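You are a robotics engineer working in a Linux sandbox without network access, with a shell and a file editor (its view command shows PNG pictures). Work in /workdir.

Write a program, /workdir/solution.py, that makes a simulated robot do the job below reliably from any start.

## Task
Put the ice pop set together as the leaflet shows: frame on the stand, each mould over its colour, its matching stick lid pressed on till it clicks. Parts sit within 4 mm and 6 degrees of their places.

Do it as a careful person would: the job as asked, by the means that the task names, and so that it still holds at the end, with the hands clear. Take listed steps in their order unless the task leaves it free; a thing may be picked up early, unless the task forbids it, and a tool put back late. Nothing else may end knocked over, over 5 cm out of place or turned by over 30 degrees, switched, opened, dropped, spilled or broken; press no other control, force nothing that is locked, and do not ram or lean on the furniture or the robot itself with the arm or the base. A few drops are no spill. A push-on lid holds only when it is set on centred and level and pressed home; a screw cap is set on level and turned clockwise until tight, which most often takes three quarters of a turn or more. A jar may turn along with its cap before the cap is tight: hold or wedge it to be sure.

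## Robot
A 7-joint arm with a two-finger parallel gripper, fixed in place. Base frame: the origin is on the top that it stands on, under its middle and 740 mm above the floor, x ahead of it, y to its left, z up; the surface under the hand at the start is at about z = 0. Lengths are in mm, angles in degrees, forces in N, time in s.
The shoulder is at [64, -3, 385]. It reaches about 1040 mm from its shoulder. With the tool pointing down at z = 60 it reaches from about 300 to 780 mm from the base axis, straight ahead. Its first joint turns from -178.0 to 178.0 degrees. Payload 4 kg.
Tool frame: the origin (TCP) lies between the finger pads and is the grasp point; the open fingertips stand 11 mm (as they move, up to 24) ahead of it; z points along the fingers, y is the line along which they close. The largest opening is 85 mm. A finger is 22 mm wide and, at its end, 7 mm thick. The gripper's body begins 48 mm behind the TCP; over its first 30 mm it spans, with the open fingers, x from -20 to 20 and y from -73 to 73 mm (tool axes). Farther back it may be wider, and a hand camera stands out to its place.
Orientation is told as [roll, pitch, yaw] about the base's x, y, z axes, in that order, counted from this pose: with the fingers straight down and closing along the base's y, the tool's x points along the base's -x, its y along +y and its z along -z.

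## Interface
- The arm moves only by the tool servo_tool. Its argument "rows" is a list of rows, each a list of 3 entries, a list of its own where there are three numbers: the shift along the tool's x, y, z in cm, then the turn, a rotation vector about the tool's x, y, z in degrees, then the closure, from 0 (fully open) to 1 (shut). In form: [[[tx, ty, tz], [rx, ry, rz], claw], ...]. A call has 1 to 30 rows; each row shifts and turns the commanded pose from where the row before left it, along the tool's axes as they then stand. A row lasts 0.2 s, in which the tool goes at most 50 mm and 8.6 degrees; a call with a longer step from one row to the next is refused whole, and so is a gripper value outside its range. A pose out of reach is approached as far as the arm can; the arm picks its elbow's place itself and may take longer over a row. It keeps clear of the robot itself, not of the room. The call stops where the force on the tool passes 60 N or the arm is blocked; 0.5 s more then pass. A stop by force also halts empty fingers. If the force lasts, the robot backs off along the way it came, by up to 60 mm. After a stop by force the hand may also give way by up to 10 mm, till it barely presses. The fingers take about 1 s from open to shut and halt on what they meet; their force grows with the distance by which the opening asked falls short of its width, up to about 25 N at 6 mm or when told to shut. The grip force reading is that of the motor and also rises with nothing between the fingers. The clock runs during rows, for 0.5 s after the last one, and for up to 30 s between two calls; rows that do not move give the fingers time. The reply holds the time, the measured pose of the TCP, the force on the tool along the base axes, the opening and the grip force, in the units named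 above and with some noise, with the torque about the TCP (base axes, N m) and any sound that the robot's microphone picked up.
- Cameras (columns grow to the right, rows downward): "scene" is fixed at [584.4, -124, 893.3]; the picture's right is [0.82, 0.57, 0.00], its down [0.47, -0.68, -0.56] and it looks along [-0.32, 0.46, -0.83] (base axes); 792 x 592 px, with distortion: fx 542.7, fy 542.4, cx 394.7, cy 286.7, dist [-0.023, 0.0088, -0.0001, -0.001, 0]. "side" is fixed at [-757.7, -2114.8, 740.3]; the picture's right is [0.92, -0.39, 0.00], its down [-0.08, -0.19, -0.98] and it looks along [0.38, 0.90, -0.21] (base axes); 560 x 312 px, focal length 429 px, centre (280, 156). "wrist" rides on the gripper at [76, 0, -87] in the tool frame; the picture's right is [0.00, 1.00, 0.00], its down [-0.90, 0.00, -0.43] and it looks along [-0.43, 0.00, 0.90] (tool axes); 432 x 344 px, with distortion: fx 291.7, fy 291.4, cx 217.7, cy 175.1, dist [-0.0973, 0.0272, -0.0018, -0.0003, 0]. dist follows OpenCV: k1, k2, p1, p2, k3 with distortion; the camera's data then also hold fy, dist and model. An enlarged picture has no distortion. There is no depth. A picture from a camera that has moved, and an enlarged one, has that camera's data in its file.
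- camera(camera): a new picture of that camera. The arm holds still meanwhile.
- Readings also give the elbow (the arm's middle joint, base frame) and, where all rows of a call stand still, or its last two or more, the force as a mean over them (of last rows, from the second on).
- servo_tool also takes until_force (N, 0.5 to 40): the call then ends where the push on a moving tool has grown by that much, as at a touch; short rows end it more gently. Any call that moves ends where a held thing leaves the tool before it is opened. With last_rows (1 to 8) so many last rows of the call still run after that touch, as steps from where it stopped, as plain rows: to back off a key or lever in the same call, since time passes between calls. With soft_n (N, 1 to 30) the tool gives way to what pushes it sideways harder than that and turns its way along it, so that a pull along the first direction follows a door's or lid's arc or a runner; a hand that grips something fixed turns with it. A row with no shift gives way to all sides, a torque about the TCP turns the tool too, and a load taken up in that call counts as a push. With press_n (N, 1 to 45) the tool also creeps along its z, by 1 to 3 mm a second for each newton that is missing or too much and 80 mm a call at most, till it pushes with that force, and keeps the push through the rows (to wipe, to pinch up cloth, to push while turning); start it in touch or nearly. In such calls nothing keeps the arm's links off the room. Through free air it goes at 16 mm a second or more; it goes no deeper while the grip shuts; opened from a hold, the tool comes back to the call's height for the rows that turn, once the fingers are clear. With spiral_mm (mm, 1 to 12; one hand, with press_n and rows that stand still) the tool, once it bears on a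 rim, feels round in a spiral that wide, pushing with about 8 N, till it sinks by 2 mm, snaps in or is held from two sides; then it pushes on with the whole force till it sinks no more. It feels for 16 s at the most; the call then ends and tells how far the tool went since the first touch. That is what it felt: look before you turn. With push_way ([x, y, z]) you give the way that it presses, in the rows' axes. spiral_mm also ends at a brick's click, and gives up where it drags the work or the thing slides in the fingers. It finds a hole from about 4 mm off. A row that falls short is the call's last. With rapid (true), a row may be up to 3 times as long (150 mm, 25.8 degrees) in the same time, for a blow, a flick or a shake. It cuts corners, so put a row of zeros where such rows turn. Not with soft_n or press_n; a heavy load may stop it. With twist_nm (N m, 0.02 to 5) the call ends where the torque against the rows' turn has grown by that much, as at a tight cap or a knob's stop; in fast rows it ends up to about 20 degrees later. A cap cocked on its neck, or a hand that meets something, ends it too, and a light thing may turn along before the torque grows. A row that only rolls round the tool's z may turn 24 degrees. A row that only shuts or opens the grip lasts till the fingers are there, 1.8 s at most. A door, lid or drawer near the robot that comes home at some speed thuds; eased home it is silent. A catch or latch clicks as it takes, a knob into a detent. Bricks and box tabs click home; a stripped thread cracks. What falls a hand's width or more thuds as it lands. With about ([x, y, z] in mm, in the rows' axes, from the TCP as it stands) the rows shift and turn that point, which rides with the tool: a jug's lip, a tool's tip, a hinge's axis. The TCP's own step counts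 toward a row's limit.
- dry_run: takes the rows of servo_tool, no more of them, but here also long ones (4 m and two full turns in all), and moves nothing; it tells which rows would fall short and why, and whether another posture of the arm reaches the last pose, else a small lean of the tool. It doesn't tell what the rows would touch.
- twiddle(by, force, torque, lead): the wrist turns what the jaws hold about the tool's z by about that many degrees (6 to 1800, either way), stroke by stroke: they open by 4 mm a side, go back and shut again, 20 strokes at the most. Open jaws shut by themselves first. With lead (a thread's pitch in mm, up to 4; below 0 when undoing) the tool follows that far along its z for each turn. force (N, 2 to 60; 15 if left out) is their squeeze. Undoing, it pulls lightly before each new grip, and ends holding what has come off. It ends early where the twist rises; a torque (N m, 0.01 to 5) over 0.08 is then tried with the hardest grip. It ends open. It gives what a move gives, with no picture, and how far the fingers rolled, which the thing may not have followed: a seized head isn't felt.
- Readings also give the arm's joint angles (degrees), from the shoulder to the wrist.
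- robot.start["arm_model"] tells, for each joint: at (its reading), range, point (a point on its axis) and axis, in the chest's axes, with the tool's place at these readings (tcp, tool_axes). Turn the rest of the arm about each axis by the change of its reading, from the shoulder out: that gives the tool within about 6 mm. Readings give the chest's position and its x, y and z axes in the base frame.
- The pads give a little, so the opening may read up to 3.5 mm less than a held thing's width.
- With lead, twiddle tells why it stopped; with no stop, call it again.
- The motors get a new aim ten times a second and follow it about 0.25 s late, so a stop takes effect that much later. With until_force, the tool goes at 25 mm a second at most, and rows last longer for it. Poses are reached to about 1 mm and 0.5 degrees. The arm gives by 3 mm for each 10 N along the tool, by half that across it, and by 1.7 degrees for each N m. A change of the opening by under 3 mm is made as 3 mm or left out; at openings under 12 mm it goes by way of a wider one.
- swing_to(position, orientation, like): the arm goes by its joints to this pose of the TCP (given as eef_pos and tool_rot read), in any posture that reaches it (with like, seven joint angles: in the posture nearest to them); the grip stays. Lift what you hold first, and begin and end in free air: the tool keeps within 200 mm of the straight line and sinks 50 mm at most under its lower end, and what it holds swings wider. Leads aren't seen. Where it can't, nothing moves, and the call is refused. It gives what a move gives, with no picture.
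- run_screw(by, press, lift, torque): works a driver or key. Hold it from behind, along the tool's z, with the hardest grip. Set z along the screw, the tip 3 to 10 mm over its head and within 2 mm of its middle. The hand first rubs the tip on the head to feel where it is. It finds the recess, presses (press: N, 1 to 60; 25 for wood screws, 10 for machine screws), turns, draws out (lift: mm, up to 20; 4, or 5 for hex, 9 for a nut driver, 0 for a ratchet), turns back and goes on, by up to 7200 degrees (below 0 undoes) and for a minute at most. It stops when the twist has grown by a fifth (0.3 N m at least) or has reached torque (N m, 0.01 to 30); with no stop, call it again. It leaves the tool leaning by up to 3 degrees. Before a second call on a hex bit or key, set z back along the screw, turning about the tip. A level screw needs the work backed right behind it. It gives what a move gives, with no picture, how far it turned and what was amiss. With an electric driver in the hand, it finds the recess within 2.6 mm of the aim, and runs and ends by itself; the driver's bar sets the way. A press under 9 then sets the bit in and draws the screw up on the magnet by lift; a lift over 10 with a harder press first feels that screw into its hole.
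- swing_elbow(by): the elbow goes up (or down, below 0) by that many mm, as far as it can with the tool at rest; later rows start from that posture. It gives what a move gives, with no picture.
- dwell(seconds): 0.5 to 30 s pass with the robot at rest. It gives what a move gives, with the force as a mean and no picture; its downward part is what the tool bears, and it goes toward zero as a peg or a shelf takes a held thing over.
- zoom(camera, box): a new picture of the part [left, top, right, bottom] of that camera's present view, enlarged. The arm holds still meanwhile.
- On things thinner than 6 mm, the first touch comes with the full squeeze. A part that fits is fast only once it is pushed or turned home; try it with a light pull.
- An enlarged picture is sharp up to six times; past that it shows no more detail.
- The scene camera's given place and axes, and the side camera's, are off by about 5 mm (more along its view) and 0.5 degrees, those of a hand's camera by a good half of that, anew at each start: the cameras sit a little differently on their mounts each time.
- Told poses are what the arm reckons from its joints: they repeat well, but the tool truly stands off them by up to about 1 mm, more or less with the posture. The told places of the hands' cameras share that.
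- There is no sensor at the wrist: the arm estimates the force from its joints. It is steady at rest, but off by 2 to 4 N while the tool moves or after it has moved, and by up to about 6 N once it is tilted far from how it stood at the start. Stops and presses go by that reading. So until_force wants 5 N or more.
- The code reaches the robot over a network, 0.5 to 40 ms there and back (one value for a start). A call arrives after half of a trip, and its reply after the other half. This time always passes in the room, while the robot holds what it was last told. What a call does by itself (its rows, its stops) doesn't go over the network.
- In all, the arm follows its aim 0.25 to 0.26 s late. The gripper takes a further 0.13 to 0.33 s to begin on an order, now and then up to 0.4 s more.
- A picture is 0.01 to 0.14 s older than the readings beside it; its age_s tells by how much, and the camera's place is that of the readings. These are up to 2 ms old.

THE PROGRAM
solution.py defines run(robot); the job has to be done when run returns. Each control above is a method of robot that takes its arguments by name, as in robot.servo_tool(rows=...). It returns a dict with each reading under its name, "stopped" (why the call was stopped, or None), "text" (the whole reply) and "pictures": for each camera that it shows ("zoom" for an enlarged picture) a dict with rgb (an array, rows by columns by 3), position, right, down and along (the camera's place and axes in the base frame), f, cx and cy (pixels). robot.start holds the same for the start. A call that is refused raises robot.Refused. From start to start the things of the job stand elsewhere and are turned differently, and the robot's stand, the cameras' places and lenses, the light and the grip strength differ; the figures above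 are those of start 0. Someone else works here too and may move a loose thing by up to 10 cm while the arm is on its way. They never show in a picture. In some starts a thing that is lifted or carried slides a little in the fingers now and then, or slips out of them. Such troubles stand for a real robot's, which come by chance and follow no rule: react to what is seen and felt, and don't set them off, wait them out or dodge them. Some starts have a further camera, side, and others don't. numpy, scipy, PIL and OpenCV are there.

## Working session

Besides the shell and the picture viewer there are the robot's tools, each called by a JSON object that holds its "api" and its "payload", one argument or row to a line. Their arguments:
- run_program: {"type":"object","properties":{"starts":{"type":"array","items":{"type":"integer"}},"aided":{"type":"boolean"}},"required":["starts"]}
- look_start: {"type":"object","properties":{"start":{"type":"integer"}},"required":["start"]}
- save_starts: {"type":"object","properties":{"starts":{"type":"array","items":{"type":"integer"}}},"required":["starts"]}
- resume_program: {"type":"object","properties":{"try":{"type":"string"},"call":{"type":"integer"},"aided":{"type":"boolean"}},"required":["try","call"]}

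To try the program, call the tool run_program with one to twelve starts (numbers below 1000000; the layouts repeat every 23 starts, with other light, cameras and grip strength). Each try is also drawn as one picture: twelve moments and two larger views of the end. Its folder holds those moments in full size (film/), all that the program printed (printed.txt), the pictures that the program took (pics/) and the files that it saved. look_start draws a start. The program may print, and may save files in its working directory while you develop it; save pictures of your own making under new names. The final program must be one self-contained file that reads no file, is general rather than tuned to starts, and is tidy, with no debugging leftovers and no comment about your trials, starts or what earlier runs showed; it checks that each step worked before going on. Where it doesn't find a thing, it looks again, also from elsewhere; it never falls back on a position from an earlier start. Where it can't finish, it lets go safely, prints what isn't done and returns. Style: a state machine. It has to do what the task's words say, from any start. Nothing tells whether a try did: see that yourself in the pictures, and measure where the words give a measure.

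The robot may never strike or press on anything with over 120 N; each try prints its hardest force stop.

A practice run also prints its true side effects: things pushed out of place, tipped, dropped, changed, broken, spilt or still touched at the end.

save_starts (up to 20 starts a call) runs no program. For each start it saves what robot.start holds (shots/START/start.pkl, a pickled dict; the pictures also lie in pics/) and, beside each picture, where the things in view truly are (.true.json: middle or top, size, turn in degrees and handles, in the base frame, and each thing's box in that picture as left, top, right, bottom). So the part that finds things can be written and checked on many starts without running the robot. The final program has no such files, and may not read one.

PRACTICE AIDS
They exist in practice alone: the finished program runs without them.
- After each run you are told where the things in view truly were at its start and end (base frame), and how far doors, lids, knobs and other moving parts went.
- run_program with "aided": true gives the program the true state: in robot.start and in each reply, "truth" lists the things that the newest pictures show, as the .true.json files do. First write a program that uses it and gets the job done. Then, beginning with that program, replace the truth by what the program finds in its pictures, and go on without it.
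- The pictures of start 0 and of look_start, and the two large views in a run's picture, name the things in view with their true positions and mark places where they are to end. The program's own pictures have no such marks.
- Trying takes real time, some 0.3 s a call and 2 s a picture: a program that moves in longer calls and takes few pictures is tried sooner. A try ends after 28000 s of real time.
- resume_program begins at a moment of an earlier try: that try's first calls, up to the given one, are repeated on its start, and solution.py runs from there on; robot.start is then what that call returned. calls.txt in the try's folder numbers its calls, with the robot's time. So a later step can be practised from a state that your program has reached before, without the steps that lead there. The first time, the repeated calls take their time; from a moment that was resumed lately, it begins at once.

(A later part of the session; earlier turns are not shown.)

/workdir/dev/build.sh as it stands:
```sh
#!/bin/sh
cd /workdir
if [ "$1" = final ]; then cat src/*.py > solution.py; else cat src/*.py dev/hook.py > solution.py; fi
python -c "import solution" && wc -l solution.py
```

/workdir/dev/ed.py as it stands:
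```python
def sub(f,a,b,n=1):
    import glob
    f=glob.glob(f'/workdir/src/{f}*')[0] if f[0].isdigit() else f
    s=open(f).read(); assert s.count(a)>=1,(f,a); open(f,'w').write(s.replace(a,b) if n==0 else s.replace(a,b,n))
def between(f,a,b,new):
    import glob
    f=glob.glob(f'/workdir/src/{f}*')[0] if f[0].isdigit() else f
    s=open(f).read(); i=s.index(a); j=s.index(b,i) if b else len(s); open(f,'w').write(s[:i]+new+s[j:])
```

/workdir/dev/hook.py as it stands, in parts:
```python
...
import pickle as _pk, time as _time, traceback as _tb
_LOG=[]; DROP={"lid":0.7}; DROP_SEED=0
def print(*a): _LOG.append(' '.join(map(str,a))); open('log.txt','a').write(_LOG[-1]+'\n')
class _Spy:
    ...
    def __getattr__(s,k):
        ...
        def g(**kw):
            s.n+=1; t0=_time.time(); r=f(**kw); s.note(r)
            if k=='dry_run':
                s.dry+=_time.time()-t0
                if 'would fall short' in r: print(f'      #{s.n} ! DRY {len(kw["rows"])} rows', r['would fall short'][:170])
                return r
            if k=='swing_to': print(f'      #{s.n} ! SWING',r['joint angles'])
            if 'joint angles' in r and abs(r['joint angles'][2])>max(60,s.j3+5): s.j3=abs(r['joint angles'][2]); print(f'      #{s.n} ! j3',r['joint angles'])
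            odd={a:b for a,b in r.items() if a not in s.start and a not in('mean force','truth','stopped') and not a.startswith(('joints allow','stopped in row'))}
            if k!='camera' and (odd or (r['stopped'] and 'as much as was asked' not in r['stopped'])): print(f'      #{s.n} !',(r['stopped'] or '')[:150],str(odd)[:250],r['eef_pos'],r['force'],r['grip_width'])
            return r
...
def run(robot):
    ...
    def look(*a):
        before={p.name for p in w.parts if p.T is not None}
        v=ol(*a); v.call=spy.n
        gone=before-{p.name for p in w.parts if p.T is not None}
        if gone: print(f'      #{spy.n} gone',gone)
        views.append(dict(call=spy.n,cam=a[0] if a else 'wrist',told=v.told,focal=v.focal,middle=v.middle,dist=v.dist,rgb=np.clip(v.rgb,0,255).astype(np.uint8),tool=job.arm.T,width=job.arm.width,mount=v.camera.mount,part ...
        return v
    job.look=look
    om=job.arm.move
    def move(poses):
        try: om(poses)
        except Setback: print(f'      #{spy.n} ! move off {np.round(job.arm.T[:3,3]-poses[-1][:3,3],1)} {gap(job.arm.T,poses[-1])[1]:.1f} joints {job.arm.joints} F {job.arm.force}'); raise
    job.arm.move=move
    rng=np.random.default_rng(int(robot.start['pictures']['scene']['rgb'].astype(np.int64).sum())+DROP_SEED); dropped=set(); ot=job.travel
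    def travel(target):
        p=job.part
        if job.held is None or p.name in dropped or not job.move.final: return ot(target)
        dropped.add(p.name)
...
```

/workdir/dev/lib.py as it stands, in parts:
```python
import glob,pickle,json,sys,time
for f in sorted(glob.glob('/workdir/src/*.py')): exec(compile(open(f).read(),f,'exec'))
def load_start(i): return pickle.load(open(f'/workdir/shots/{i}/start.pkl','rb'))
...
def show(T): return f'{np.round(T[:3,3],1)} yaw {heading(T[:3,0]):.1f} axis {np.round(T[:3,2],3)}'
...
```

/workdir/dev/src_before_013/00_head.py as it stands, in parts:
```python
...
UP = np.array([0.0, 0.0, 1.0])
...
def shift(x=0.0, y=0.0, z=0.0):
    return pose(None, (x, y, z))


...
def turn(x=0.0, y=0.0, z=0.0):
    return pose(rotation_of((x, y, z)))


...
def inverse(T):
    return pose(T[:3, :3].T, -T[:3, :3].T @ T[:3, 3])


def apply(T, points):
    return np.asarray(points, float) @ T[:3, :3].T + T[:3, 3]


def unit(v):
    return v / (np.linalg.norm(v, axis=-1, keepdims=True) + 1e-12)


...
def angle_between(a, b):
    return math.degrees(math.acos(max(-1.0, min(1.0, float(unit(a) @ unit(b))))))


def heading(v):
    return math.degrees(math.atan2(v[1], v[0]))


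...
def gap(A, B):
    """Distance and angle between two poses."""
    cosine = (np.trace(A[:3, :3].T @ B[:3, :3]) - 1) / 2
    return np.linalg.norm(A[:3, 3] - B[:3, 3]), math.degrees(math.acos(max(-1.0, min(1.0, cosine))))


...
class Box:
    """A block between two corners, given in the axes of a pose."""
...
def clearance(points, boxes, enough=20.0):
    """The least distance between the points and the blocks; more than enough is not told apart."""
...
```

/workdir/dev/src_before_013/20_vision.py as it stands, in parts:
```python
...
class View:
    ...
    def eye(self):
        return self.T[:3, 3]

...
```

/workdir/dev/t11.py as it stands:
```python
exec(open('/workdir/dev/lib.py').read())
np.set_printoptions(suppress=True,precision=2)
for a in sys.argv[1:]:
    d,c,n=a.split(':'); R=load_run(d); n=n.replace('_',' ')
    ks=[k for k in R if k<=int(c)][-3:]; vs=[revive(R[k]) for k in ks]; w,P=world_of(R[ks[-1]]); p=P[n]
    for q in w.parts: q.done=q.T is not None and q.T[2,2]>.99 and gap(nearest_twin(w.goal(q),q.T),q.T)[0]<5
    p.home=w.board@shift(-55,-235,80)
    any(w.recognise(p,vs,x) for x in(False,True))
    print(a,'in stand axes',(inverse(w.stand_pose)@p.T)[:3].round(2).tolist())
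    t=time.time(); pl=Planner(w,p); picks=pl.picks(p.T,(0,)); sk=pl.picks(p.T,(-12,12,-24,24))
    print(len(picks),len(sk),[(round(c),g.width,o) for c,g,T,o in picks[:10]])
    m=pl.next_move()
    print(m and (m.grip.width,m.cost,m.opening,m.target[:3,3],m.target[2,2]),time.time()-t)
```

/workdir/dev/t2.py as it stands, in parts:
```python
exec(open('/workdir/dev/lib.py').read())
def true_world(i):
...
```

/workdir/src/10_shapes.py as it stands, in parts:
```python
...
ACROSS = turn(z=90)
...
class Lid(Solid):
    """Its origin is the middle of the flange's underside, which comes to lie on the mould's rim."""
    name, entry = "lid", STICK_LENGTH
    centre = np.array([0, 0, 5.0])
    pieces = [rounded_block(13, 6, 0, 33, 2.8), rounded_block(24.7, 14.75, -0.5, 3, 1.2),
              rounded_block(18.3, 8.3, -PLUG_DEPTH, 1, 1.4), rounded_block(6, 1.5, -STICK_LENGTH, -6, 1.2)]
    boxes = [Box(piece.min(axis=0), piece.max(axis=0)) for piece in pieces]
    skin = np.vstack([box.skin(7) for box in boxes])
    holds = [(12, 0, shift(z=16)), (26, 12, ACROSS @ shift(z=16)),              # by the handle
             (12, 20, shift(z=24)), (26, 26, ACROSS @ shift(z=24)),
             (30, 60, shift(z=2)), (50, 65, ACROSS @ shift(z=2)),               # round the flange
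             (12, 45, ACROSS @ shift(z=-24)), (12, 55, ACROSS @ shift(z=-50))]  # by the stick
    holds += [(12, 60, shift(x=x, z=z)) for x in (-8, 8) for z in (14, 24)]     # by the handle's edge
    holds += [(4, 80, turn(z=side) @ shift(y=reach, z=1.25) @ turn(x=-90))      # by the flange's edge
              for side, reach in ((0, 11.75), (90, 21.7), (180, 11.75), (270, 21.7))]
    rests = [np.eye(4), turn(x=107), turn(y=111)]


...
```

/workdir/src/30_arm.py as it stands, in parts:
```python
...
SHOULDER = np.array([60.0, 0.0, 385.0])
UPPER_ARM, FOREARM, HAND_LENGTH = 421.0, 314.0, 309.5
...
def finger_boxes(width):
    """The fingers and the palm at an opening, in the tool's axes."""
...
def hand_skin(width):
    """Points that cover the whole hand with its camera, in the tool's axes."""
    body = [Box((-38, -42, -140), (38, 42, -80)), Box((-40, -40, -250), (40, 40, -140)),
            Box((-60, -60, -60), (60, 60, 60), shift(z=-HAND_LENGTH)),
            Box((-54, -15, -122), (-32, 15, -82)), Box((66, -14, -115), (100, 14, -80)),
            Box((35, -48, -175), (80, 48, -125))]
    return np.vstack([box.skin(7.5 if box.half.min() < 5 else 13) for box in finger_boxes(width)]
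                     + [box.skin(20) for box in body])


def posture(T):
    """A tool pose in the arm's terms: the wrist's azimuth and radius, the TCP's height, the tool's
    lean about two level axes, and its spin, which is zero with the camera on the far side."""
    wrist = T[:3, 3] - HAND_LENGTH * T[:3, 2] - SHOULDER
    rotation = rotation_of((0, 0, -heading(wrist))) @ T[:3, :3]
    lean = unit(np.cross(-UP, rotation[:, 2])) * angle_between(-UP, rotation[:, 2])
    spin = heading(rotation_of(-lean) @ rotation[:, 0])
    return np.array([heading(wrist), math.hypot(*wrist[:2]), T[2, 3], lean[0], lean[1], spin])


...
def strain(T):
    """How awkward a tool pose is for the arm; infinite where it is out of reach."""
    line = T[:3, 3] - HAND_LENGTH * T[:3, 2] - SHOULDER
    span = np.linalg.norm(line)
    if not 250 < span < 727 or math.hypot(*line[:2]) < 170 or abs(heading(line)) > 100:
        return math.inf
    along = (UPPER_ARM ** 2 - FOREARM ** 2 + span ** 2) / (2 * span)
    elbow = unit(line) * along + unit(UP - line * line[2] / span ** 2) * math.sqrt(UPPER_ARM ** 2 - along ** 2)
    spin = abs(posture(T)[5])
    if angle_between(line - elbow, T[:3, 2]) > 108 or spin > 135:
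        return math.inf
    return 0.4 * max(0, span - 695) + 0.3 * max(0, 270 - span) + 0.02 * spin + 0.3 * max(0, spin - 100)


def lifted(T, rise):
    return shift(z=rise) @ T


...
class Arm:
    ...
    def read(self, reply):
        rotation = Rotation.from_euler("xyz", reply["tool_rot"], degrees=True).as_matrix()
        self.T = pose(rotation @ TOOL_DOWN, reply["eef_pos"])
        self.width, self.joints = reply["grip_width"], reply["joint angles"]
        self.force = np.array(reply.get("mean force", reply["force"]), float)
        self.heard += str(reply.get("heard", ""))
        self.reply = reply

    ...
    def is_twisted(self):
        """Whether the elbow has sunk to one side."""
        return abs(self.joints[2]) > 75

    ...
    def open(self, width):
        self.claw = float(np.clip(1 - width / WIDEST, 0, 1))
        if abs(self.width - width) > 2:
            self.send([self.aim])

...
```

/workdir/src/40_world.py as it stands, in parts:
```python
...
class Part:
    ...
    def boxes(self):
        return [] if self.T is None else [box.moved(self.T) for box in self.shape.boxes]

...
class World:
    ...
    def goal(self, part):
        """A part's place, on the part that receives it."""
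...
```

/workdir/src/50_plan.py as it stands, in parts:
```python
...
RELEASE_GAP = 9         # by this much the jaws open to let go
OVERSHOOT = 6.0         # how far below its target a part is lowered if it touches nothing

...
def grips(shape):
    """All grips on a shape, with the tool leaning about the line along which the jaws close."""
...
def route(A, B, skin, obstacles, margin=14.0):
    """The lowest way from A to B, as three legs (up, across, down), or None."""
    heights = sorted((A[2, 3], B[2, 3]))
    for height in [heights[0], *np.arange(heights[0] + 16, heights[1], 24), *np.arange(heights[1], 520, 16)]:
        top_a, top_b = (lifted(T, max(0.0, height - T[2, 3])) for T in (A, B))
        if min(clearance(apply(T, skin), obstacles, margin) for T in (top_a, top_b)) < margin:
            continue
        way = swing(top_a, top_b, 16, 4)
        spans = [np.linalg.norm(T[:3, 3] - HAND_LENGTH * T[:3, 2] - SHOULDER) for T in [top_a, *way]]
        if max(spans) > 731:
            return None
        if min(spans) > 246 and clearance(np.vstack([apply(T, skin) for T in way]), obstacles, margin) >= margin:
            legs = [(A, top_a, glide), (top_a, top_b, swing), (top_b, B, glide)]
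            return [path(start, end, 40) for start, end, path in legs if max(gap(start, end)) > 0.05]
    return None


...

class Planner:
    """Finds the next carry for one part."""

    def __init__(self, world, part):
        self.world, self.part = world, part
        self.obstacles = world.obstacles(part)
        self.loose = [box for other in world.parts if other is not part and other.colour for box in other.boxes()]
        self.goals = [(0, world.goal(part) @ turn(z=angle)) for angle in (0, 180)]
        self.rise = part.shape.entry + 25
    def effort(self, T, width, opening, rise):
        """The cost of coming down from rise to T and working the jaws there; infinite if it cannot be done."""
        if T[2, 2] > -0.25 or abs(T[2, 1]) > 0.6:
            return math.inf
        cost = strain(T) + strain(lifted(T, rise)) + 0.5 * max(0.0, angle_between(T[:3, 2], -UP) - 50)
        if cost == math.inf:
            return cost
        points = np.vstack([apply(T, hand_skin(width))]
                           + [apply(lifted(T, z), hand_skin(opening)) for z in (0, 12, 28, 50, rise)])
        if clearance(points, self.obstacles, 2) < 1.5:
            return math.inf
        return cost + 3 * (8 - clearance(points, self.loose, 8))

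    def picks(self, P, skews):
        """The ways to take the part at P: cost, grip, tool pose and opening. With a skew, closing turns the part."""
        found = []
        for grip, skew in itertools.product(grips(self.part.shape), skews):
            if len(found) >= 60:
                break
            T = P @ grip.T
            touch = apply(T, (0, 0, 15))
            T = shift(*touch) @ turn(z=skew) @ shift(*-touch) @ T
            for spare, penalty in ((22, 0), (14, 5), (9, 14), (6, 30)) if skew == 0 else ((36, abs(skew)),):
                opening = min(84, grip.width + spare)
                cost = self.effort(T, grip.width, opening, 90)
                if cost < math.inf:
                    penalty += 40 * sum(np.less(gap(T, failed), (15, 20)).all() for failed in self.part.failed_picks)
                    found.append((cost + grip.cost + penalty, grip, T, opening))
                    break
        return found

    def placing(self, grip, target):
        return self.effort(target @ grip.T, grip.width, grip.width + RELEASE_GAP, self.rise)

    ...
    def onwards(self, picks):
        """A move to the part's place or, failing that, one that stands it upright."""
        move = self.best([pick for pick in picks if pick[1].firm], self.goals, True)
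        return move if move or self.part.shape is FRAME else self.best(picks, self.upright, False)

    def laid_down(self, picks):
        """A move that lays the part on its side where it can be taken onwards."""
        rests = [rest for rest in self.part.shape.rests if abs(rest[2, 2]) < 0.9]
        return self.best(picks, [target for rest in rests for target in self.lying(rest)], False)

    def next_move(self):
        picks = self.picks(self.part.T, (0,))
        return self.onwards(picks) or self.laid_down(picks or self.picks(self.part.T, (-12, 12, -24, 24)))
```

```bash
cd /workdir; cat > /tmp/e6.py <<'E'
exec(open('/workdir/dev/ed.py').read())
sub('10','''[(12, 0, shift(z=16)), (26, 12, ACROSS @ shift(z=16)), ''','''[(12, 0, shift(z=16)), (26, 12, ACROSS @ shift(z=20)), ''')
sub('10','''(26, 26, ACROSS @ shift(z=24))''','''(26, 26, ACROSS @ shift(z=26))''')
sub('30','''def posture(T):''','''def wrist_of(T):
    """The wrist's place from the shoulder."""
    return T[:3, 3] - HAND_LENGTH * T[:3, 2] - SHOULDER


def elbow_of(wrist):
    """The elbow's highest place from the shoulder."""
    span = np.linalg.norm(wrist)
    along = min(UPPER_ARM, (UPPER_ARM ** 2 - FOREARM ** 2 + span ** 2) / (2 * span))
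    return unit(wrist) * along + unit(UP - wrist * wrist[2] / span ** 2) * math.sqrt(UPPER_ARM ** 2 - along ** 2)


def posture(T):''')
sub('30','''    wrist = T[:3, 3] - HAND_LENGTH * T[:3, 2] - SHOULDER
    rotation''','''    wrist = wrist_of(T)
    rotation''')
between('30','    line = T[:3, 3] - HAND_LENGTH','    return 0.4 * max(0, span','''    wrist = wrist_of(T)
    span = np.linalg.norm(wrist)
    if not 250 < span < 727 or math.hypot(*wrist[:2]) < 170 or abs(heading(wrist)) > 100:
        return math.inf
    spin = abs(posture(T)[5])
    if angle_between(wrist - elbow_of(wrist), T[:3, 2]) > 108 or spin > 135:
        return math.inf
''')
sub('50','np.linalg.norm(T[:3, 3] - HAND_LENGTH * T[:3, 2] - SHOULDER)','np.linalg.norm(wrist_of(T))')
sub('30','return abs(self.joints[2]) > 75','return self.elbow[2] < SHOULDER[2] + elbow_of(wrist_of(self.T))[2] - 150')
sub('30','self.width, self.joints = reply["grip_width"], reply["joint angles"]','self.width, self.joints, self.elbow = reply["grip_width"], reply["joint angles"], reply["elbow"]')
between('50','    def picks(self, P, skews):','    def placing(self','''    def room(self, T, opening):
        """How far the fingers keep from the part itself as they come down to T."""
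        skin = apply(self.part.T, self.part.shape.skin)
        passing = np.vstack([apply(inverse(lifted(T, z)), skin) for z in (3, 10, 18, 28)])
        return clearance(passing, finger_boxes(opening), 4)

    def picks(self, skews):
        """The ways to take the part: cost, grip, tool pose and opening.

        A skew is a turn of the tool against the grip; closing the jaws then turns the part by as much.
        """
        found = []
        for grip, skew in itertools.product(grips(self.part.shape), skews):
            if len(found) >= 60:
                break
            T = self.part.T @ grip.T @ shift(z=15) @ turn(*skew) @ shift(z=-15)
            failures = sum(np.less(gap(T, failed), (15, 20)).all() for failed in self.part.failed_picks)
            if failures > 1 or not admissible(T):
                continue
            for spare, penalty in ((22, 0), (14, 5), (36, 8), (9, 14), (6, 30)):
                opening = min(84, grip.width + spare)
                cost = self.effort(T, grip.width, opening, 90)
                if cost < math.inf and (room := self.room(T, opening)) > 1:
                    cost += grip.cost + penalty + np.linalg.norm(skew) + 40 * failures + 8 * (4 - room)
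                    found.append((cost, grip, T, opening))
                    break
        return found

''')
sub('50','''        if T[2, 2] > -0.25 or abs(T[2, 1]) > 0.6:
            return math.inf
''','''        if not admissible(T):
            return math.inf
''')
sub('50','''class Planner:''','''def admissible(T):
    """Whether the tool points downwards, with its jaws more or less level."""
    return T[2, 2] < -0.25 and abs(T[2, 1]) < 0.6


class Planner:''')
sub('50','''        picks = self.picks(self.part.T, (0,))
        return self.onwards(picks) or self.laid_down(picks or self.picks(self.part.T, (-12, 12, -24, 24)))''','''        picks = self.picks([(0, 0, 0)])
        return self.onwards(picks) or self.laid_down(picks) or self.laid_down(self.picks(SKEWS))
''')
sub('50','''        rests = [rest for rest in self.part.shape.rests if abs(rest[2, 2]) < 0.9]
''','''        rests = [rest for rest in self.part.shape.rests if picks and abs(rest[2, 2]) < 0.9]
''')
sub('50','''OVERSHOOT = 6.0 ''','''SKEWS = [angle * axis for angle in (-12, 12, -25, 25) for axis in np.eye(3)[[2, 0]]]
OVERSHOOT = 6.0 ''')
sub('/workdir/dev/t11.py','pl.picks(p.T,(0,))','pl.picks([(0,0,0)])')
sub('/workdir/dev/t11.py','pl.picks(p.T,(-12,12,-24,24))','pl.picks(SKEWS)')
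sub('/workdir/dev/hook.py',"""            if 'joint angles' in r and abs(r['joint angles'][2])>max(60,s.j3+5): s.j3=abs(r['joint angles'][2]); print(f'      #{s.n} ! j3',r['joint angles'])
""","")
sub('/workdir/dev/hook.py',"""    om=job.arm.move
""","""    it=job.arm.is_twisted
    def tw():
        r=it()
        if r: print(f'      #{spy.n} ! twisted',job.arm.joints,job.arm.elbow)
        return r
    job.arm.is_twisted=tw
    om=job.arm.move
""")
E
python /tmp/e6.py; (python dev/t11.py 015_start6:323:orange_lid 012_start16:307:blue_lid 012_start3:473:purple_lid; timeout 400 python dev/t2.py 0 1 6 8 9 10 18 19 21 2) > /tmp/o1 2>&1 & timeout 550 python dev/t4.py l 2 30 | sed -E 's/ lid at//; s/ +/ /g'; wait; cat /tmp/o1
```

```text
19 orange [ 36. -275. 85.] axis 172/107: w12 h-27 lean105 tilt2 o34 c216 6s z29| w26 h26 lean75 tilt32 o48 c111 1s z80|
22 orange [ 100. -247. 85.] axis -36/107: w26 h26 lean75 tilt32 o40 c159 1s z115|
17 red [ -3. -234. 85.] axis -127/107: w12 h-27 lean105 tilt2 o34 c202 5s z29| w26 h26 lean75 tilt32 o48 c98 1s z115|
7 green [ 84. -253. 85.] axis -83/107: w26 h26 lean75 tilt32 o48 c119 1s z80|
19 blue [-129. -321. 27.] axis 91/107: w12 h-57 lean120 tilt13 o34 c213 4s z29| w26 h26 lean75 tilt32 o48 c97 1s z115|
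10 green [ 128. -216. 85.] axis 17/107: w26 h24 lean75 tilt32 o62 c101 1s z80|
11 green [ 124. -226. 85.] axis 25/107: w26 h25 lean75 tilt32 o48 c114 1s z80|
5 yellow [ 59. -153. 27.] axis 151/107: w4 h1 lean90 tilt17 o26 c236 5s z29| w26 h26 lean75 tilt32 o48 c113 1s z80|
22 green [ 79. -320. 85.] axis 71/107: w26 h26 lean75 tilt32 o48 c118 1s z80|
13 blue [ -33. -276. 85.] axis 3/107: w26 h26 lean75 tilt32 o48 c133 1s z80|
4 red [ -56. -322. 85.] axis 166/107: w12 h-27 lean105 tilt2 o34 c210 4s z29| w26 h26 lean75 tilt32 o48 c98 1s z115|
2 blue [ -60. -208. 85.] axis -50/107: w26 h26 lean75 tilt32 o48 c130 1s z80|
6 orange [ 118. -195. 85.] axis 57/107: w26 h31 lean75 tilt32 o48 c151 1s z80|
4 red [ -73. -310. 85.] axis -66/107: w26 h26 lean75 tilt32 o48 c120 1s z115|
4 orange [ 72. -140. 27.] axis 37/107: w26 h26 lean75 tilt32 o48 c132 1s z80|
18 purple [ -67. -336. 85.] axis 3/107: w26 h26 lean75 tilt32 o48 c146 2s z80|
21 yellow [ 10. -224. 85.] axis -120/107: w12 h-24 lean90 tilt17 o34 c226 4s z29| w26 h26 lean75 tilt32 o48 c113 1s z80|
19 green [ 23. -110. 27.] axis 73/107: w12 h-50 lean90 tilt17 o34 c210 5s z29| w26 h26 lean75 tilt32 o48 c100 1s z115|
10 blue [ -88. -150. 27.] axis -170/107: w12 h-29 lean105 tilt2 o21 c233 4s z29| w26 h26 lean75 tilt32 o48 c97 1s z115|
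14 yellow [ 26. -95. 27.] axis -173/107: w12 h-27 lean105 tilt2 o34 c212 4s z29| w26 h26 lean75 tilt32 o48 c112 1s z80|
11 purple [ -82. -156. 27.] axis 42/107: NONE 5s
17 green [ 8. -274. 85.] axis -137/107: w26 h15 lean105 tilt2 o62 c189 5s z29| w26 h26 lean75 tilt32 o48 c98 1s z115|
9 red [ -7. -249. 85.] axis 74/107: w26 h26 lean75 tilt32 o48 c134 1s z115|
16 orange [ 51. -128. 27.] axis -160/107: w12 h-24 lean90 tilt17 o34 c212 4s z29| w26 h26 lean75 tilt32 o48 c112 1s z80|
16 purple [ 42. -361. 85.] axis 120/107: w26 h26 lean75 tilt32 o48 c98 1s z115|
11 orange [ 26. -92. 27.] axis 133/107: w12 h-27 lean105 tilt2 o34 c214 5s z29| w26 h26 lean75 tilt32 o48 c112 1s z80|
21 blue [ -86. -255. 85.] axis -19/107: w26 h26 lean75 tilt32 o48 c134 1s z80|
12 yellow [ 17. -128. 27.] axis -117/107: w12 h-35 lean135 tilt28 o34 c226 4s z29| w26 h26 lean75 tilt32 o48 c116 1s z115|
0 purple [ -15. -334. 85.] axis -29/107: w26 h26 lean75 tilt32 o48 c109 1s z115|
9 blue [ -66. -214. 85.] axis -118/107: w12 h-27 lean105 tilt2 o34 c201 4s z29| w26 h26 lean75 tilt32 o48 c97 1s z115|
bad 1 of 30
015_start6:323:orange_lid in stand axes [[0.34, 0.29, -0.89, -1.27], [0.11, -0.96, -0.27, 80.34], [-0.93, 0.0, -0.36, 16.16]]
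0 0 []
None 17.208472728729248
012_start16:307:blue_lid in stand axes [[0.55, -0.06, -0.83, 37.39], [0.17, 0.98, 0.05, 11.46], [0.82, -0.17, 0.55, 81.93]]
1 60 [(138, 12, 34)]
(12, np.float64(158.66585208717535), 34, array([239.77, 320.34, 115.83]), np.float64(0.9999999832326678)) 10.08223819732666
012_start3:473:purple_lid in stand axes [[0.32, -0.31, -0.89, 58.48], [0.02, 0.95, -0.32, 1.97], [0.95, 0.09, 0.31, 69.38]]
6 15 [(142, 12, 21), (145, 12, 21), (150, 12, 21), (156, 12, 21), (182, 12, 21), (163, 12, 21)]
(12, np.float64(157.5660968810898), 21, array([238.6 , 152.24, 116.01]), np.float64(0.9999998329490297)) 17.586286544799805
0 yellow mould: w24 lean8 tilt8 c10  1s | red mould: w24 lean16 tilt16 c15  0s | purple mould: w24 lean8 tilt8 c20  0s | blue mould: w24 lean24 tilt24 c22  0s | green mould: w44 lean135 tilt46 c205 ->[ 54. 157.  24.] 5s | green mould: w44 lean40 tilt49 c76 ->[ 75. 120.  14.] 1s | yellow lid: w12 lean0 tilt0 c15  2s | red lid: w26 lean8 tilt8 c22  0s
1 red mould: w42 lean105 tilt16 c197 ->[114. 157.  24.] 5s | red mould: w44 lean50 tilt39 c78 ->[ 75. 120.  14.] 1s | purple mould: w24 lean8 tilt8 c9  0s | purple lid: w12 lean8 tilt8 c23  0s | blue lid: w26 lean8 tilt8 c22  0s
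6 red mould: w24 lean8 tilt8 c8  0s | blue mould: NONE [964. 189.  12.] 1s | green mould: w24 lean32 tilt32 c23  0s | red lid: w26 lean8 tilt8 c24  0s
8 yellow mould: w24 lean8 tilt8 c11  0s | red mould: w42 lean105 tilt16 c206 ->[ 54. 157.  24.] 5s | red mould: w44 lean50 tilt39 c77 ->[ 75. 120.  14.] 2s | purple mould: w24 lean8 tilt8 c10  0s | blue mould: w24 lean105 tilt16 c98 ->[96. 83. 34.] 4s | blue mould: w24 lean32 tilt57 c50  0s | purple lid: w12 lean8 tilt8 c23  0s | blue lid: w26 lean8 tilt8 c22  0s
9 yellow mould: w44 lean120 tilt31 c195 ->[172.  99.  24.] 5s | yellow mould: w44 lean50 tilt39 c83 ->[ 75. 120.  14.] 1s | orange mould: w24 lean8 tilt8 c10  0s | red mould: w24 lean16 tilt16 c13  1s | blue mould: w44 lean135 tilt46 c204 ->[ 54. 157.  24.] 5s | blue mould: w44 lean32 tilt57 c75 ->[ 75. 120.  14.] 2s | red lid: w26 lean8 tilt8 c22  0s
10 red mould: w24 lean8 tilt8 c8  0s | purple mould: w24 lean8 tilt8 c13  0s | blue mould: NONE [591. 647.  12.] 2s | green mould: w44 lean145 tilt56 c220 ->[96. 83. 24.] 5s | green mould: w44 lean50 tilt39 c82 ->[ 75. 120.  14.] 1s | red lid: w26 lean8 tilt8 c22  0s
18 purple mould: w24 lean8 tilt8 c9  0s | green mould: w42 lean105 tilt16 c198 ->[ 54. 157.  24.] 5s | green mould: w44 lean50 tilt39 c75 ->[ 75. 120.  14.] 2s | red lid: w26 lean16 tilt16 c32  0s | purple lid: w12 lean8 tilt8 c23  0s | blue lid: w26 lean16 tilt16 c32  0s
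19 yellow mould: w44 lean105 tilt16 c176 ->[ 54. 157.  24.] 5s | yellow mould: w44 lean50 tilt39 c77 ->[ 75. 120.  14.] 1s | purple mould: w24 lean8 tilt8 c10  0s | blue mould: w24 lean32 tilt32 c32  0s | purple lid: w12 lean8 tilt8 c23  0s | blue lid: w26 lean8 tilt8 c22  0s
21 red mould: w44 lean135 tilt46 c207 ->[ 54. 157.  24.] 6s | red mould: w44 lean50 tilt39 c79 ->[ 75. 120.  14.] 2s | green mould: w44 lean8 tilt8 c35  0s | red lid: w26 lean8 tilt8 c23  0s | blue lid: w26 lean8 tilt8 c23  0s
2 yellow mould: w24 lean16 tilt16 c20  0s | red mould: w44 lean32 tilt32 c48  1s | blue mould: w24 lean24 tilt24 c18  1s | green mould: w24 lean8 tilt8 c8  0s | red lid: w26 lean16 tilt16 c32  0s | blue lid: w12 lean8 tilt8 c25  0s
```

```bash
cd /workdir; cat > /tmp/e7.py <<'E'
exec(open('/workdir/dev/ed.py').read())
sub('10','''[(12, 0, shift(z=16)), (26, 12, ACROSS @ shift(z=20)), ''','''[(12, 0, shift(z=16)), (26, 12, ACROSS @ shift(z=16)), ''')
sub('10','''(26, 26, ACROSS @ shift(z=26))''','''(26, 20, ACROSS @ shift(z=21)), (26, 28, ACROSS @ shift(z=26))''')
sub('30','''            Box((-60, -60, -60), (60, 60, 60), shift(z=-HAND_LENGTH)),
''','')
sub('30','''                     + [box.skin(20) for box in body])''','''                     + [box.skin(20) for box in body] + [wrist])''')
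sub('30','''    return np.vstack([box.skin(7.5''','''    wrist = 65 * unit(Box((-1, -1, -1), (1, 1, 1)).skin(0.5)) - HAND_LENGTH * UP
    return np.vstack([box.skin(7.5''')
E
python /tmp/e7.py; cat > /tmp/d.py <<'E'
src=open('/workdir/dev/t2.py').read().split("if __name__")[0]; exec(src)
np.set_printoptions(suppress=True,precision=0,linewidth=200)
w=true_world(int(sys.argv[1])); k=int(sys.argv[2])
for p in w.parts[:k]: p.T=w.goal(p)
p=w.parts[k]; pl=Planner(w,p)
names=['fix']*(len(pl.obstacles)-sum(len(q.boxes()) for q in w.parts if q is not p))+[q.name for q in w.parts if q is not p for b in q.boxes()]
picks=pl.picks([(0,0,0)]); print(p.name,len(picks),len(pl.picks(SKEWS)))
for g in grips(p.shape):
    T=p.T@g.T
    if admissible(T) and strain(T)+strain(lifted(T,90))<math.inf and apply(T,hand_skin(g.width))[:,2].min()>1.5:
        why=[(i,names[i]) for i,b in enumerate(pl.obstacles) if clearance(apply(T,hand_skin(g.width+22)),[b],2)<1.5]
        print(g.width,round(g.cost),g.T[:3,3],posture(T),why,[round(pl.room(T,g.width+s),1) for s in(14,22,36)])
m=pl.next_move(); print(m and m.cost)
E
python /tmp/d.py 6 5 | head -12;python /tmp/d.py 10 5 | (head -12; tail -1)
```

```text
blue mould 0 0
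None
blue mould 0 0
None
```

```bash
cd /workdir; cat > /tmp/d2.py <<'E'
import sys
src=open('/workdir/dev/t2.py').read().split("if __name__")[0]
lib=open('/workdir/dev/lib.py').read().replace('/workdir/src/','/workdir/dev/src_before_013/')
exec(lib); exec(src.split('\n',1)[1])
np.set_printoptions(suppress=True,precision=1,linewidth=200)
for i in (6,10):
    w=true_world(i); k=5
    for p in w.parts[:k]: p.T=w.goal(p)
    p=w.parts[k]; pl=Planner(w,p); print(show(p.T))
    a=pl.picks(p.T,(0,)); b=pl.picks(p.T,(-12,12,-24,24)); print(len(a),len(b))
    for c,g,T,o in sorted(a or b,key=lambda x:x[0])[:8]: print(round(c),g.width,o,posture(T),gap(T,p.T@g.T))
E
python /tmp/d2.py; grep -h "plan blue mould" runs/01*_start6/log.txt runs/0*_start10/log.txt | cut -c1-120;  grep -h "  blue mould" runs/015_start6/log.txt | head -1
```

```text
[928.  211.5  10.8] yaw 58.0 axis [ 0.8 -0.5  0. ]
0 4
129 44 80 [ 17.9 692.7  23.5 -24.5 -50.4 -25.9] (np.float64(5.17099810384105), 24.000000000000146)
136 43 79 [ 19.7 675.3  23.1 -26.  -49.6 -27.7] (np.float64(5.170998103841077), 24.000000000000146)
140 42 78 [ 19.9 691.6  25.6 -21.5 -40.6 -27.9] (np.float64(4.486774624827501), 24.00000000000008)
146 43 79 [ 18.3 707.4  25.9 -20.4 -41.2 -26.3] (np.float64(4.486774624827501), 24.00000000000008)
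[548.9 652.9  10.8] yaw 82.0 axis [ 1.  -0.1  0. ]
0 16
114 44 80 [ 65.3 687.8  23.5 -49.1 -26.9 -61.3] (np.float64(2.5997407035097164), 12.000000000000231)
114 44 80 [ 60.1 667.7  26.3 -32.  -33.  -44.1] (np.float64(4.486774624827557), 24.000000000000053)
118 44 80 [ 62.7 705.8  26.3 -39.3 -23.9 -58.7] (np.float64(2.2557445168998056), 12.000000000000048)
118 44 80 [ 62.4 642.4  23.5 -40.6 -38.6 -46.4] (np.float64(5.170998103841144), 24.00000000000008)
127 44 80 [ 56.3 717.8  27.5 -20.  -23.7 -40.3] (np.float64(3.2124731097021355), 24.000000000000053)
127 43 79 [ 64.8 697.2  25.9 -40.2 -22.4 -60.8] (np.float64(2.2557445168998016), 12.000000000000048)
127 43 79 [ 67.5 680.4  23.1 -50.1 -25.  -63.5] (np.float64(2.599740703509834), 12.000000000000231)
129 42 78 [ 66.8 690.2  25.6 -40.9 -21.  -62.8] (np.float64(2.2557445168998056), 12.000000000000048)
#106 150s cpu2 plan blue mould w44 lean40 open80 c114 final False [713. 182.  24.]
#122 175s cpu1 plan blue mould w44 lean32 open66 c76 final False [683. 152.  14.]
#147 205s cpu2 plan blue mould w22 lean135 open44 c96 final False [672. 111.  34.]
#163 228s cpu1 plan blue mould w24 lean75 open46 c71 final False [683. 152.  14.]
#179 254s cpu0 plan blue mould w24 lean0 open46 c2 final True [467. 199.  22.]
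#106 152s cpu8 plan blue mould w44 lean145 open80 c160 final False [558. 383.  24.]
#122 183s cpu1 plan blue mould w44 lean60 open66 c93 final False [683. 151.  14.]
#138 208s cpu0 plan blue mould w24 lean0 open46 c4 final True [468. 198.  22.]
#134 152s cpu6 plan blue mould w44 lean145 open80 c255 final False [672. 193.  24.]
#152 181s cpu1 plan blue mould w44 lean50 open66 c80 final False [683. 152.  14.]
#171 206s cpu0 plan blue mould w24 lean0 open46 c2 final True [466. 198.  22.]
#108 153s cpu3 plan blue mould w44 lean135 open80 c127 final False [388. 461.  25.]
#124 179s cpu1 plan blue mould w44 lean50 open66 c81 final False [425. 440.  14.]
#140 202s cpu0 plan blue mould w24 lean0 open46 c2 final True [240. 320.  22.]
      blue mould [964.9 187.8  11.1] y58.2 t89.0 ERR [ 0.9 -1.2  0.1] 0.2 tilt 89
```

```bash
cd /workdir; cat > /tmp/e8.py <<'E'
exec(open('/workdir/dev/ed.py').read())
sub('50','''        A skew is a turn of the tool against the grip; closing the jaws then turns the part by as much.
''','''        A skew swivels or rolls the tool against the grip; closing the jaws then turns the part by as much.
''')
sub('50','''        for grip, skew in itertools.product(grips(self.part.shape), skews):''','''        for grip, (swivel, roll) in itertools.product(grips(self.part.shape), skews):''')
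sub('50','''            T = self.part.T @ grip.T @ shift(z=15) @ turn(*skew) @ shift(z=-15)
''','''            T = self.part.T @ grip.T
            touch = apply(T, (0, 0, 15))
            T = shift(*touch) @ turn(*(swivel * UP + roll * unit(np.cross(UP, T[:3, 1])))) @ shift(*-touch) @ T
''')
sub('50','np.linalg.norm(skew)','abs(swivel) + 2 * abs(roll)')
sub('50','picks = self.picks([(0, 0, 0)])','picks = self.picks([(0, 0)])')
sub('50','SKEWS = [angle * axis for angle in (-12, 12, -25, 25) for axis in np.eye(3)[[2, 0]]]','SKEWS = [skew for angle in (-12, 12, -24, 24) for skew in ((angle, 0), (0, angle))]')
sub('/workdir/dev/t11.py','[(0,0,0)]','[(0,0)]')
sub('/tmp/d.py','[(0,0,0)]','[(0,0)]')
E
python /tmp/e8.py; (timeout 550 python dev/t2.py 6 10 0 1 8 9 18 19 21) > /tmp/o1 2>&1 & timeout 550 python dev/t2.py 2 3 4 5 7 11 12 13 14 15 16 17 20 22 >/tmp/o2;  python dev/t11.py 015_start6:323:orange_lid; wait; cat /tmp/o1 /tmp/o2 | sed -E 's/ +[0-9]+s//g; s/ mould/M/g; s/ lid/L/g; s/ +/ /g; s/tilt/t/g;s/lean/l/g'
```

```text
015_start6:323:orange_lid in stand axes [[0.34, 0.29, -0.89, -1.27], [0.11, -0.96, -0.27, 80.34], [-0.93, 0.0, -0.36, 16.16]]
0 2 []
(4, np.float64(222.31596199368153), 26, array([575.96, 356.42,  37.7 ]), np.float64(-0.3583679495453002)) 22.20025086402893
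6 redM: w24 l8 t8 c8 | blueM: w44 l145 t56 c263 ->[96. 83. 24.] | blueM: w44 l75 t14 c97 ->[ 75. 120. 14.] | greenM: w24 l32 t32 c23 | yellowL: w12 l0 t0 c14 | redL: w12 l8 t8 c27
10 redM: w24 l8 t8 c8 | purpleM: w24 l8 t8 c13 | blueM: w44 l135 t46 c229 ->[ 54. 157. 24.] | blueM: w44 l32 t57 c75 ->[ 75. 120. 14.] | greenM: w44 l145 t56 c220 ->[96. 83. 24.] | greenM: w44 l50 t39 c82 ->[ 75. 120. 14.] | redL: w26 l8 t8 c33
0 yellowM: w24 l8 t8 c10 | redM: w24 l16 t16 c15 | purpleM: w24 l8 t8 c20 | blueM: w24 l24 t24 c22 | greenM: w44 l135 t46 c205 ->[ 54. 157. 24.] | greenM: w44 l32 t57 c75 ->[ 75. 120. 14.] | redL: w26 l8 t8 c33
1 redM: w42 l105 t16 c197 ->[114. 157. 24.] | redM: w44 l50 t39 c78 ->[ 75. 120. 14.] | purpleM: w24 l8 t8 c9 | purpleL: w12 l8 t8 c23 | blueL: w26 l8 t8 c33
8 yellowM: w24 l8 t8 c11 | redM: w42 l105 t16 c206 ->[ 54. 157. 24.] | redM: w44 l50 t39 c77 ->[ 75. 120. 14.] | purpleM: w24 l8 t8 c10 | blueM: w24 l105 t16 c98 ->[96. 83. 34.] | blueM: w24 l32 t57 c50 | purpleL: w12 l8 t8 c23 | blueL: w26 l8 t8 c33
9 yellowM: w44 l120 t31 c195 ->[114. 157. 24.] | yellowM: w44 l50 t39 c83 ->[ 75. 120. 14.] | orangeM: w24 l8 t8 c10 | redM: w24 l16 t16 c13 | blueM: w44 l135 t46 c204 ->[ 54. 157. 24.] | blueM: w44 l32 t57 c75 ->[ 75. 120. 14.] | redL: w26 l8 t8 c33
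18 purpleM: w24 l8 t8 c9 | greenM: w42 l105 t16 c198 ->[ 54. 157. 24.] | greenM: w44 l50 t39 c75 ->[ 75. 120. 14.] | redL: w12 l24 t24 c42 | purpleL: w12 l8 t8 c23 | blueL: w26 l16 t16 c43
19 yellowM: w44 l105 t16 c176 ->[ 54. 157. 24.] | yellowM: w44 l50 t39 c77 ->[ 75. 120. 14.] | purpleM: w24 l8 t8 c10 | blueM: w24 l32 t32 c32 | purpleL: w12 l8 t8 c23 | blueL: w26 l8 t8 c33
21 redM: w44 l135 t46 c207 ->[ 54. 157. 24.] | redM: w44 l50 t39 c79 ->[ 75. 120. 14.] | greenM: w44 l8 t8 c35 | redL: w12 l8 t8 c28 | blueL: w12 l8 t8 c29
2 yellowM: w24 l16 t16 c20 | redM: w44 l32 t32 c48 | blueM: w24 l24 t24 c18 | greenM: w24 l8 t8 c8 | yellowL: w12 l0 t0 c14 | redL: w12 l24 t24 c42 | blueL: w12 l8 t8 c25
3 purpleM: w24 l8 t8 c9 | greenM: w24 l8 t8 c9 | purpleL: w12 l8 t8 c23 | blueL: w26 l8 t8 c33
4 yellowM: w24 l24 t24 c26 | redM: w24 l8 t8 c14 | blueM: w44 l32 t32 c49 | greenM: w24 l16 t16 c19 | redL: w26 l8 t8 c33
5 yellowM: w24 l8 t8 c10 | purpleM: w24 l8 t8 c11 | purpleL: w12 l8 t8 c23 | blueL: w26 l8 t8 c33
7 yellowM: w24 l50 t50 c51 ->[ 75. 120. 14.] | orangeM: w24 l8 t8 c8 | blueM: w24 l24 t24 c21 | greenM: w44 l24 t24 c44 | redL: w12 l8 t8 c27
11 redM: w24 l16 t16 c16 | purpleM: w24 l8 t8 c7 | blueM: w44 l8 t8 c30 | greenM: w24 l16 t16 c18 | redL: w12 l24 t24 c42 | purpleL: w12 l8 t8 c23 | blueL: w26 l16 t16 c43
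12 redM: w24 l8 t8 c8 | purpleM: w24 l8 t8 c10 | blueM: w44 l16 t16 c37 | greenM: w24 l8 t8 c8 | redL: w12 l24 t24 c42 | purpleL: w12 l8 t8 c23 | blueL: w26 l16 t16 c43
13 yellowM: w44 l32 t32 c49 | orangeM: w24 l8 t8 c8 | redM: w24 l24 t24 c26 | blueM: w24 l8 t8 c9 | redL: w26 l8 t8 c33
14 yellowM: w44 l16 t16 c43 | redM: w24 l8 t8 c8 | blueM: w24 l16 t16 c14 | greenM: w44 l32 t32 c53 | redL: w26 l8 t8 c33
15 yellowM: w24 l32 t32 c26 | orangeM: w24 l8 t8 c10 | redM: w24 l32 t32 c35 | blueM: w24 l8 t8 c8 | greenM: w44 l32 t32 c63 | redL: w12 l8 t8 c27
16 redM: w24 l16 t16 c15 | blueM: w44 l8 t8 c30 | greenM: w44 l32 t32 c48 | redL: w26 l8 t8 c33
17 yellowM: w44 l8 t8 c46 | redM: w24 l8 t8 c9 | purpleM: w24 l8 t8 c11 | purpleL: w12 l8 t8 c23 | blueL: w26 l8 t8 c33
20 yellowM: w24 l32 t32 c28 | purpleM: w44 l8 t8 c23 | blueM: w24 l16 t16 c13 | greenM: w44 l16 t16 c37 | redL: w26 l8 t8 c33
22 yellowM: w24 l16 t16 c13 | blueM: w24 l24 t24 c25 | greenM: w24 l32 t32 c29 | redL: w12 l8 t8 c27
```

```bash
cd /workdir; cat > /tmp/d.py <<'E'
src=open('/workdir/dev/t2.py').read().split("if __name__")[0]; exec(src)
np.set_printoptions(suppress=True,precision=1,linewidth=200)
w=true_world(int(sys.argv[1])); k=int(sys.argv[2])
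for p in w.parts[:k]: p.T=w.goal(p)
p=w.parts[k]; pl=Planner(w,p)
for c,g,T,o in sorted(pl.picks([(0,0)]),key=lambda x:x[0])[:8]: print(round(c,1),g.width,round(g.cost,1),g.T[:3,3],o,round(pl.room(T,o),1),posture(T),[round(pl.placing(g,G),1) for _,G in pl.goals])
E
python /tmp/d.py 4 9; grep -h " plan red lid" runs/011*/log.txt | cut -c1-80
```

```text
23.8 26 23.9 [-0.  -2.1 30.9] 48 4 [ -0.  280.2 110.9   0.    8.   -0. ] [np.float64(22.8), np.float64(9.4)]
25.4 12 17.4 [-4.3  0.  31. ] 34 4 [-20.9 251.5 111.   15.    5.7 -69.1] [np.float64(12.2), inf]
25.4 12 17.4 [ 4.3 -0.  31. ] 34 4 [ 20.9 251.5 111.  -15.    5.7  69.1] [inf, np.float64(12.2)]
25.6 26 25.6 [-0.  -1.7 33.4] 48 4 [ -0.  279.8 113.4   0.    8.   -0. ] [np.float64(15.5), np.float64(2.1)]
29.4 26 29.5 [-0.  -4.1 30.5] 48 4 [ -0.  324.5 110.5   0.   16.   -0. ] [np.float64(23.1), np.float64(13.0)]
30.1 26 30.1 [-0.  -2.4 33.4] 48 4 [ -0.  280.5 113.4   0.    8.   -0. ] [np.float64(15.5), np.float64(2.1)]
31.2 26 31.2 [-0.  -3.5 33.1] 48 4 [ -0.  323.8 113.1   0.   16.   -0. ] [np.float64(15.4), np.float64(5.2)]
31.5 12 23.7 [-5.   0.  33.4] 34 4 [-21.  251.8 113.4  14.9   5.7 -69. ] [np.float64(4.9), inf]
#247 330s cpu0 plan red lid w26 lean8 open48 c33 final True [312. 390. 107.]
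#185 265s cpu0 plan red lid w26 lean8 open48 c33 final True [312. 389. 107.]
#185 272s cpu0 plan red lid w26 lean8 open48 c33 final True [312. 387. 106.]
#179 234s cpu0 plan red lid w12 lean8 open34 c28 final True [312. 439. 107.]
#321 485s cpu0 plan red lid w26 lean8 open48 c33 final True [312. 387. 108.]
#182 254s cpu0 plan red lid w12 lean0 open34 c19 final True [311. 290. 107.]
#194 258s cpu0 plan red lid w26 lean8 open48 c33 final True [312. 388. 106.]
#230 307s cpu0 plan red lid w12 lean24 open34 c41 final True [261. 337. 106.]
#229 290s cpu0 plan red lid w12 lean8 open34 c27 final True [312. 439. 107.]
#181 256s cpu0 plan red lid w12 lean0 open34 c19 final True [310. 286. 108.]
#201 278s cpu0 plan red lid w26 lean8 open48 c33 final True [311. 388. 107.]
#256 342s cpu0 plan red lid w12 lean8 open34 c26 final True [565. 195. 107.]
```

```bash
cd /workdir; sed -i 's/DROP={"lid":0.7}; DROP_SEED=0/DROP={"mould":0.55,"frame":0.7}; DROP_SEED=0/' dev/hook.py; dev/build.sh
```

```text
1829 solution.py
```

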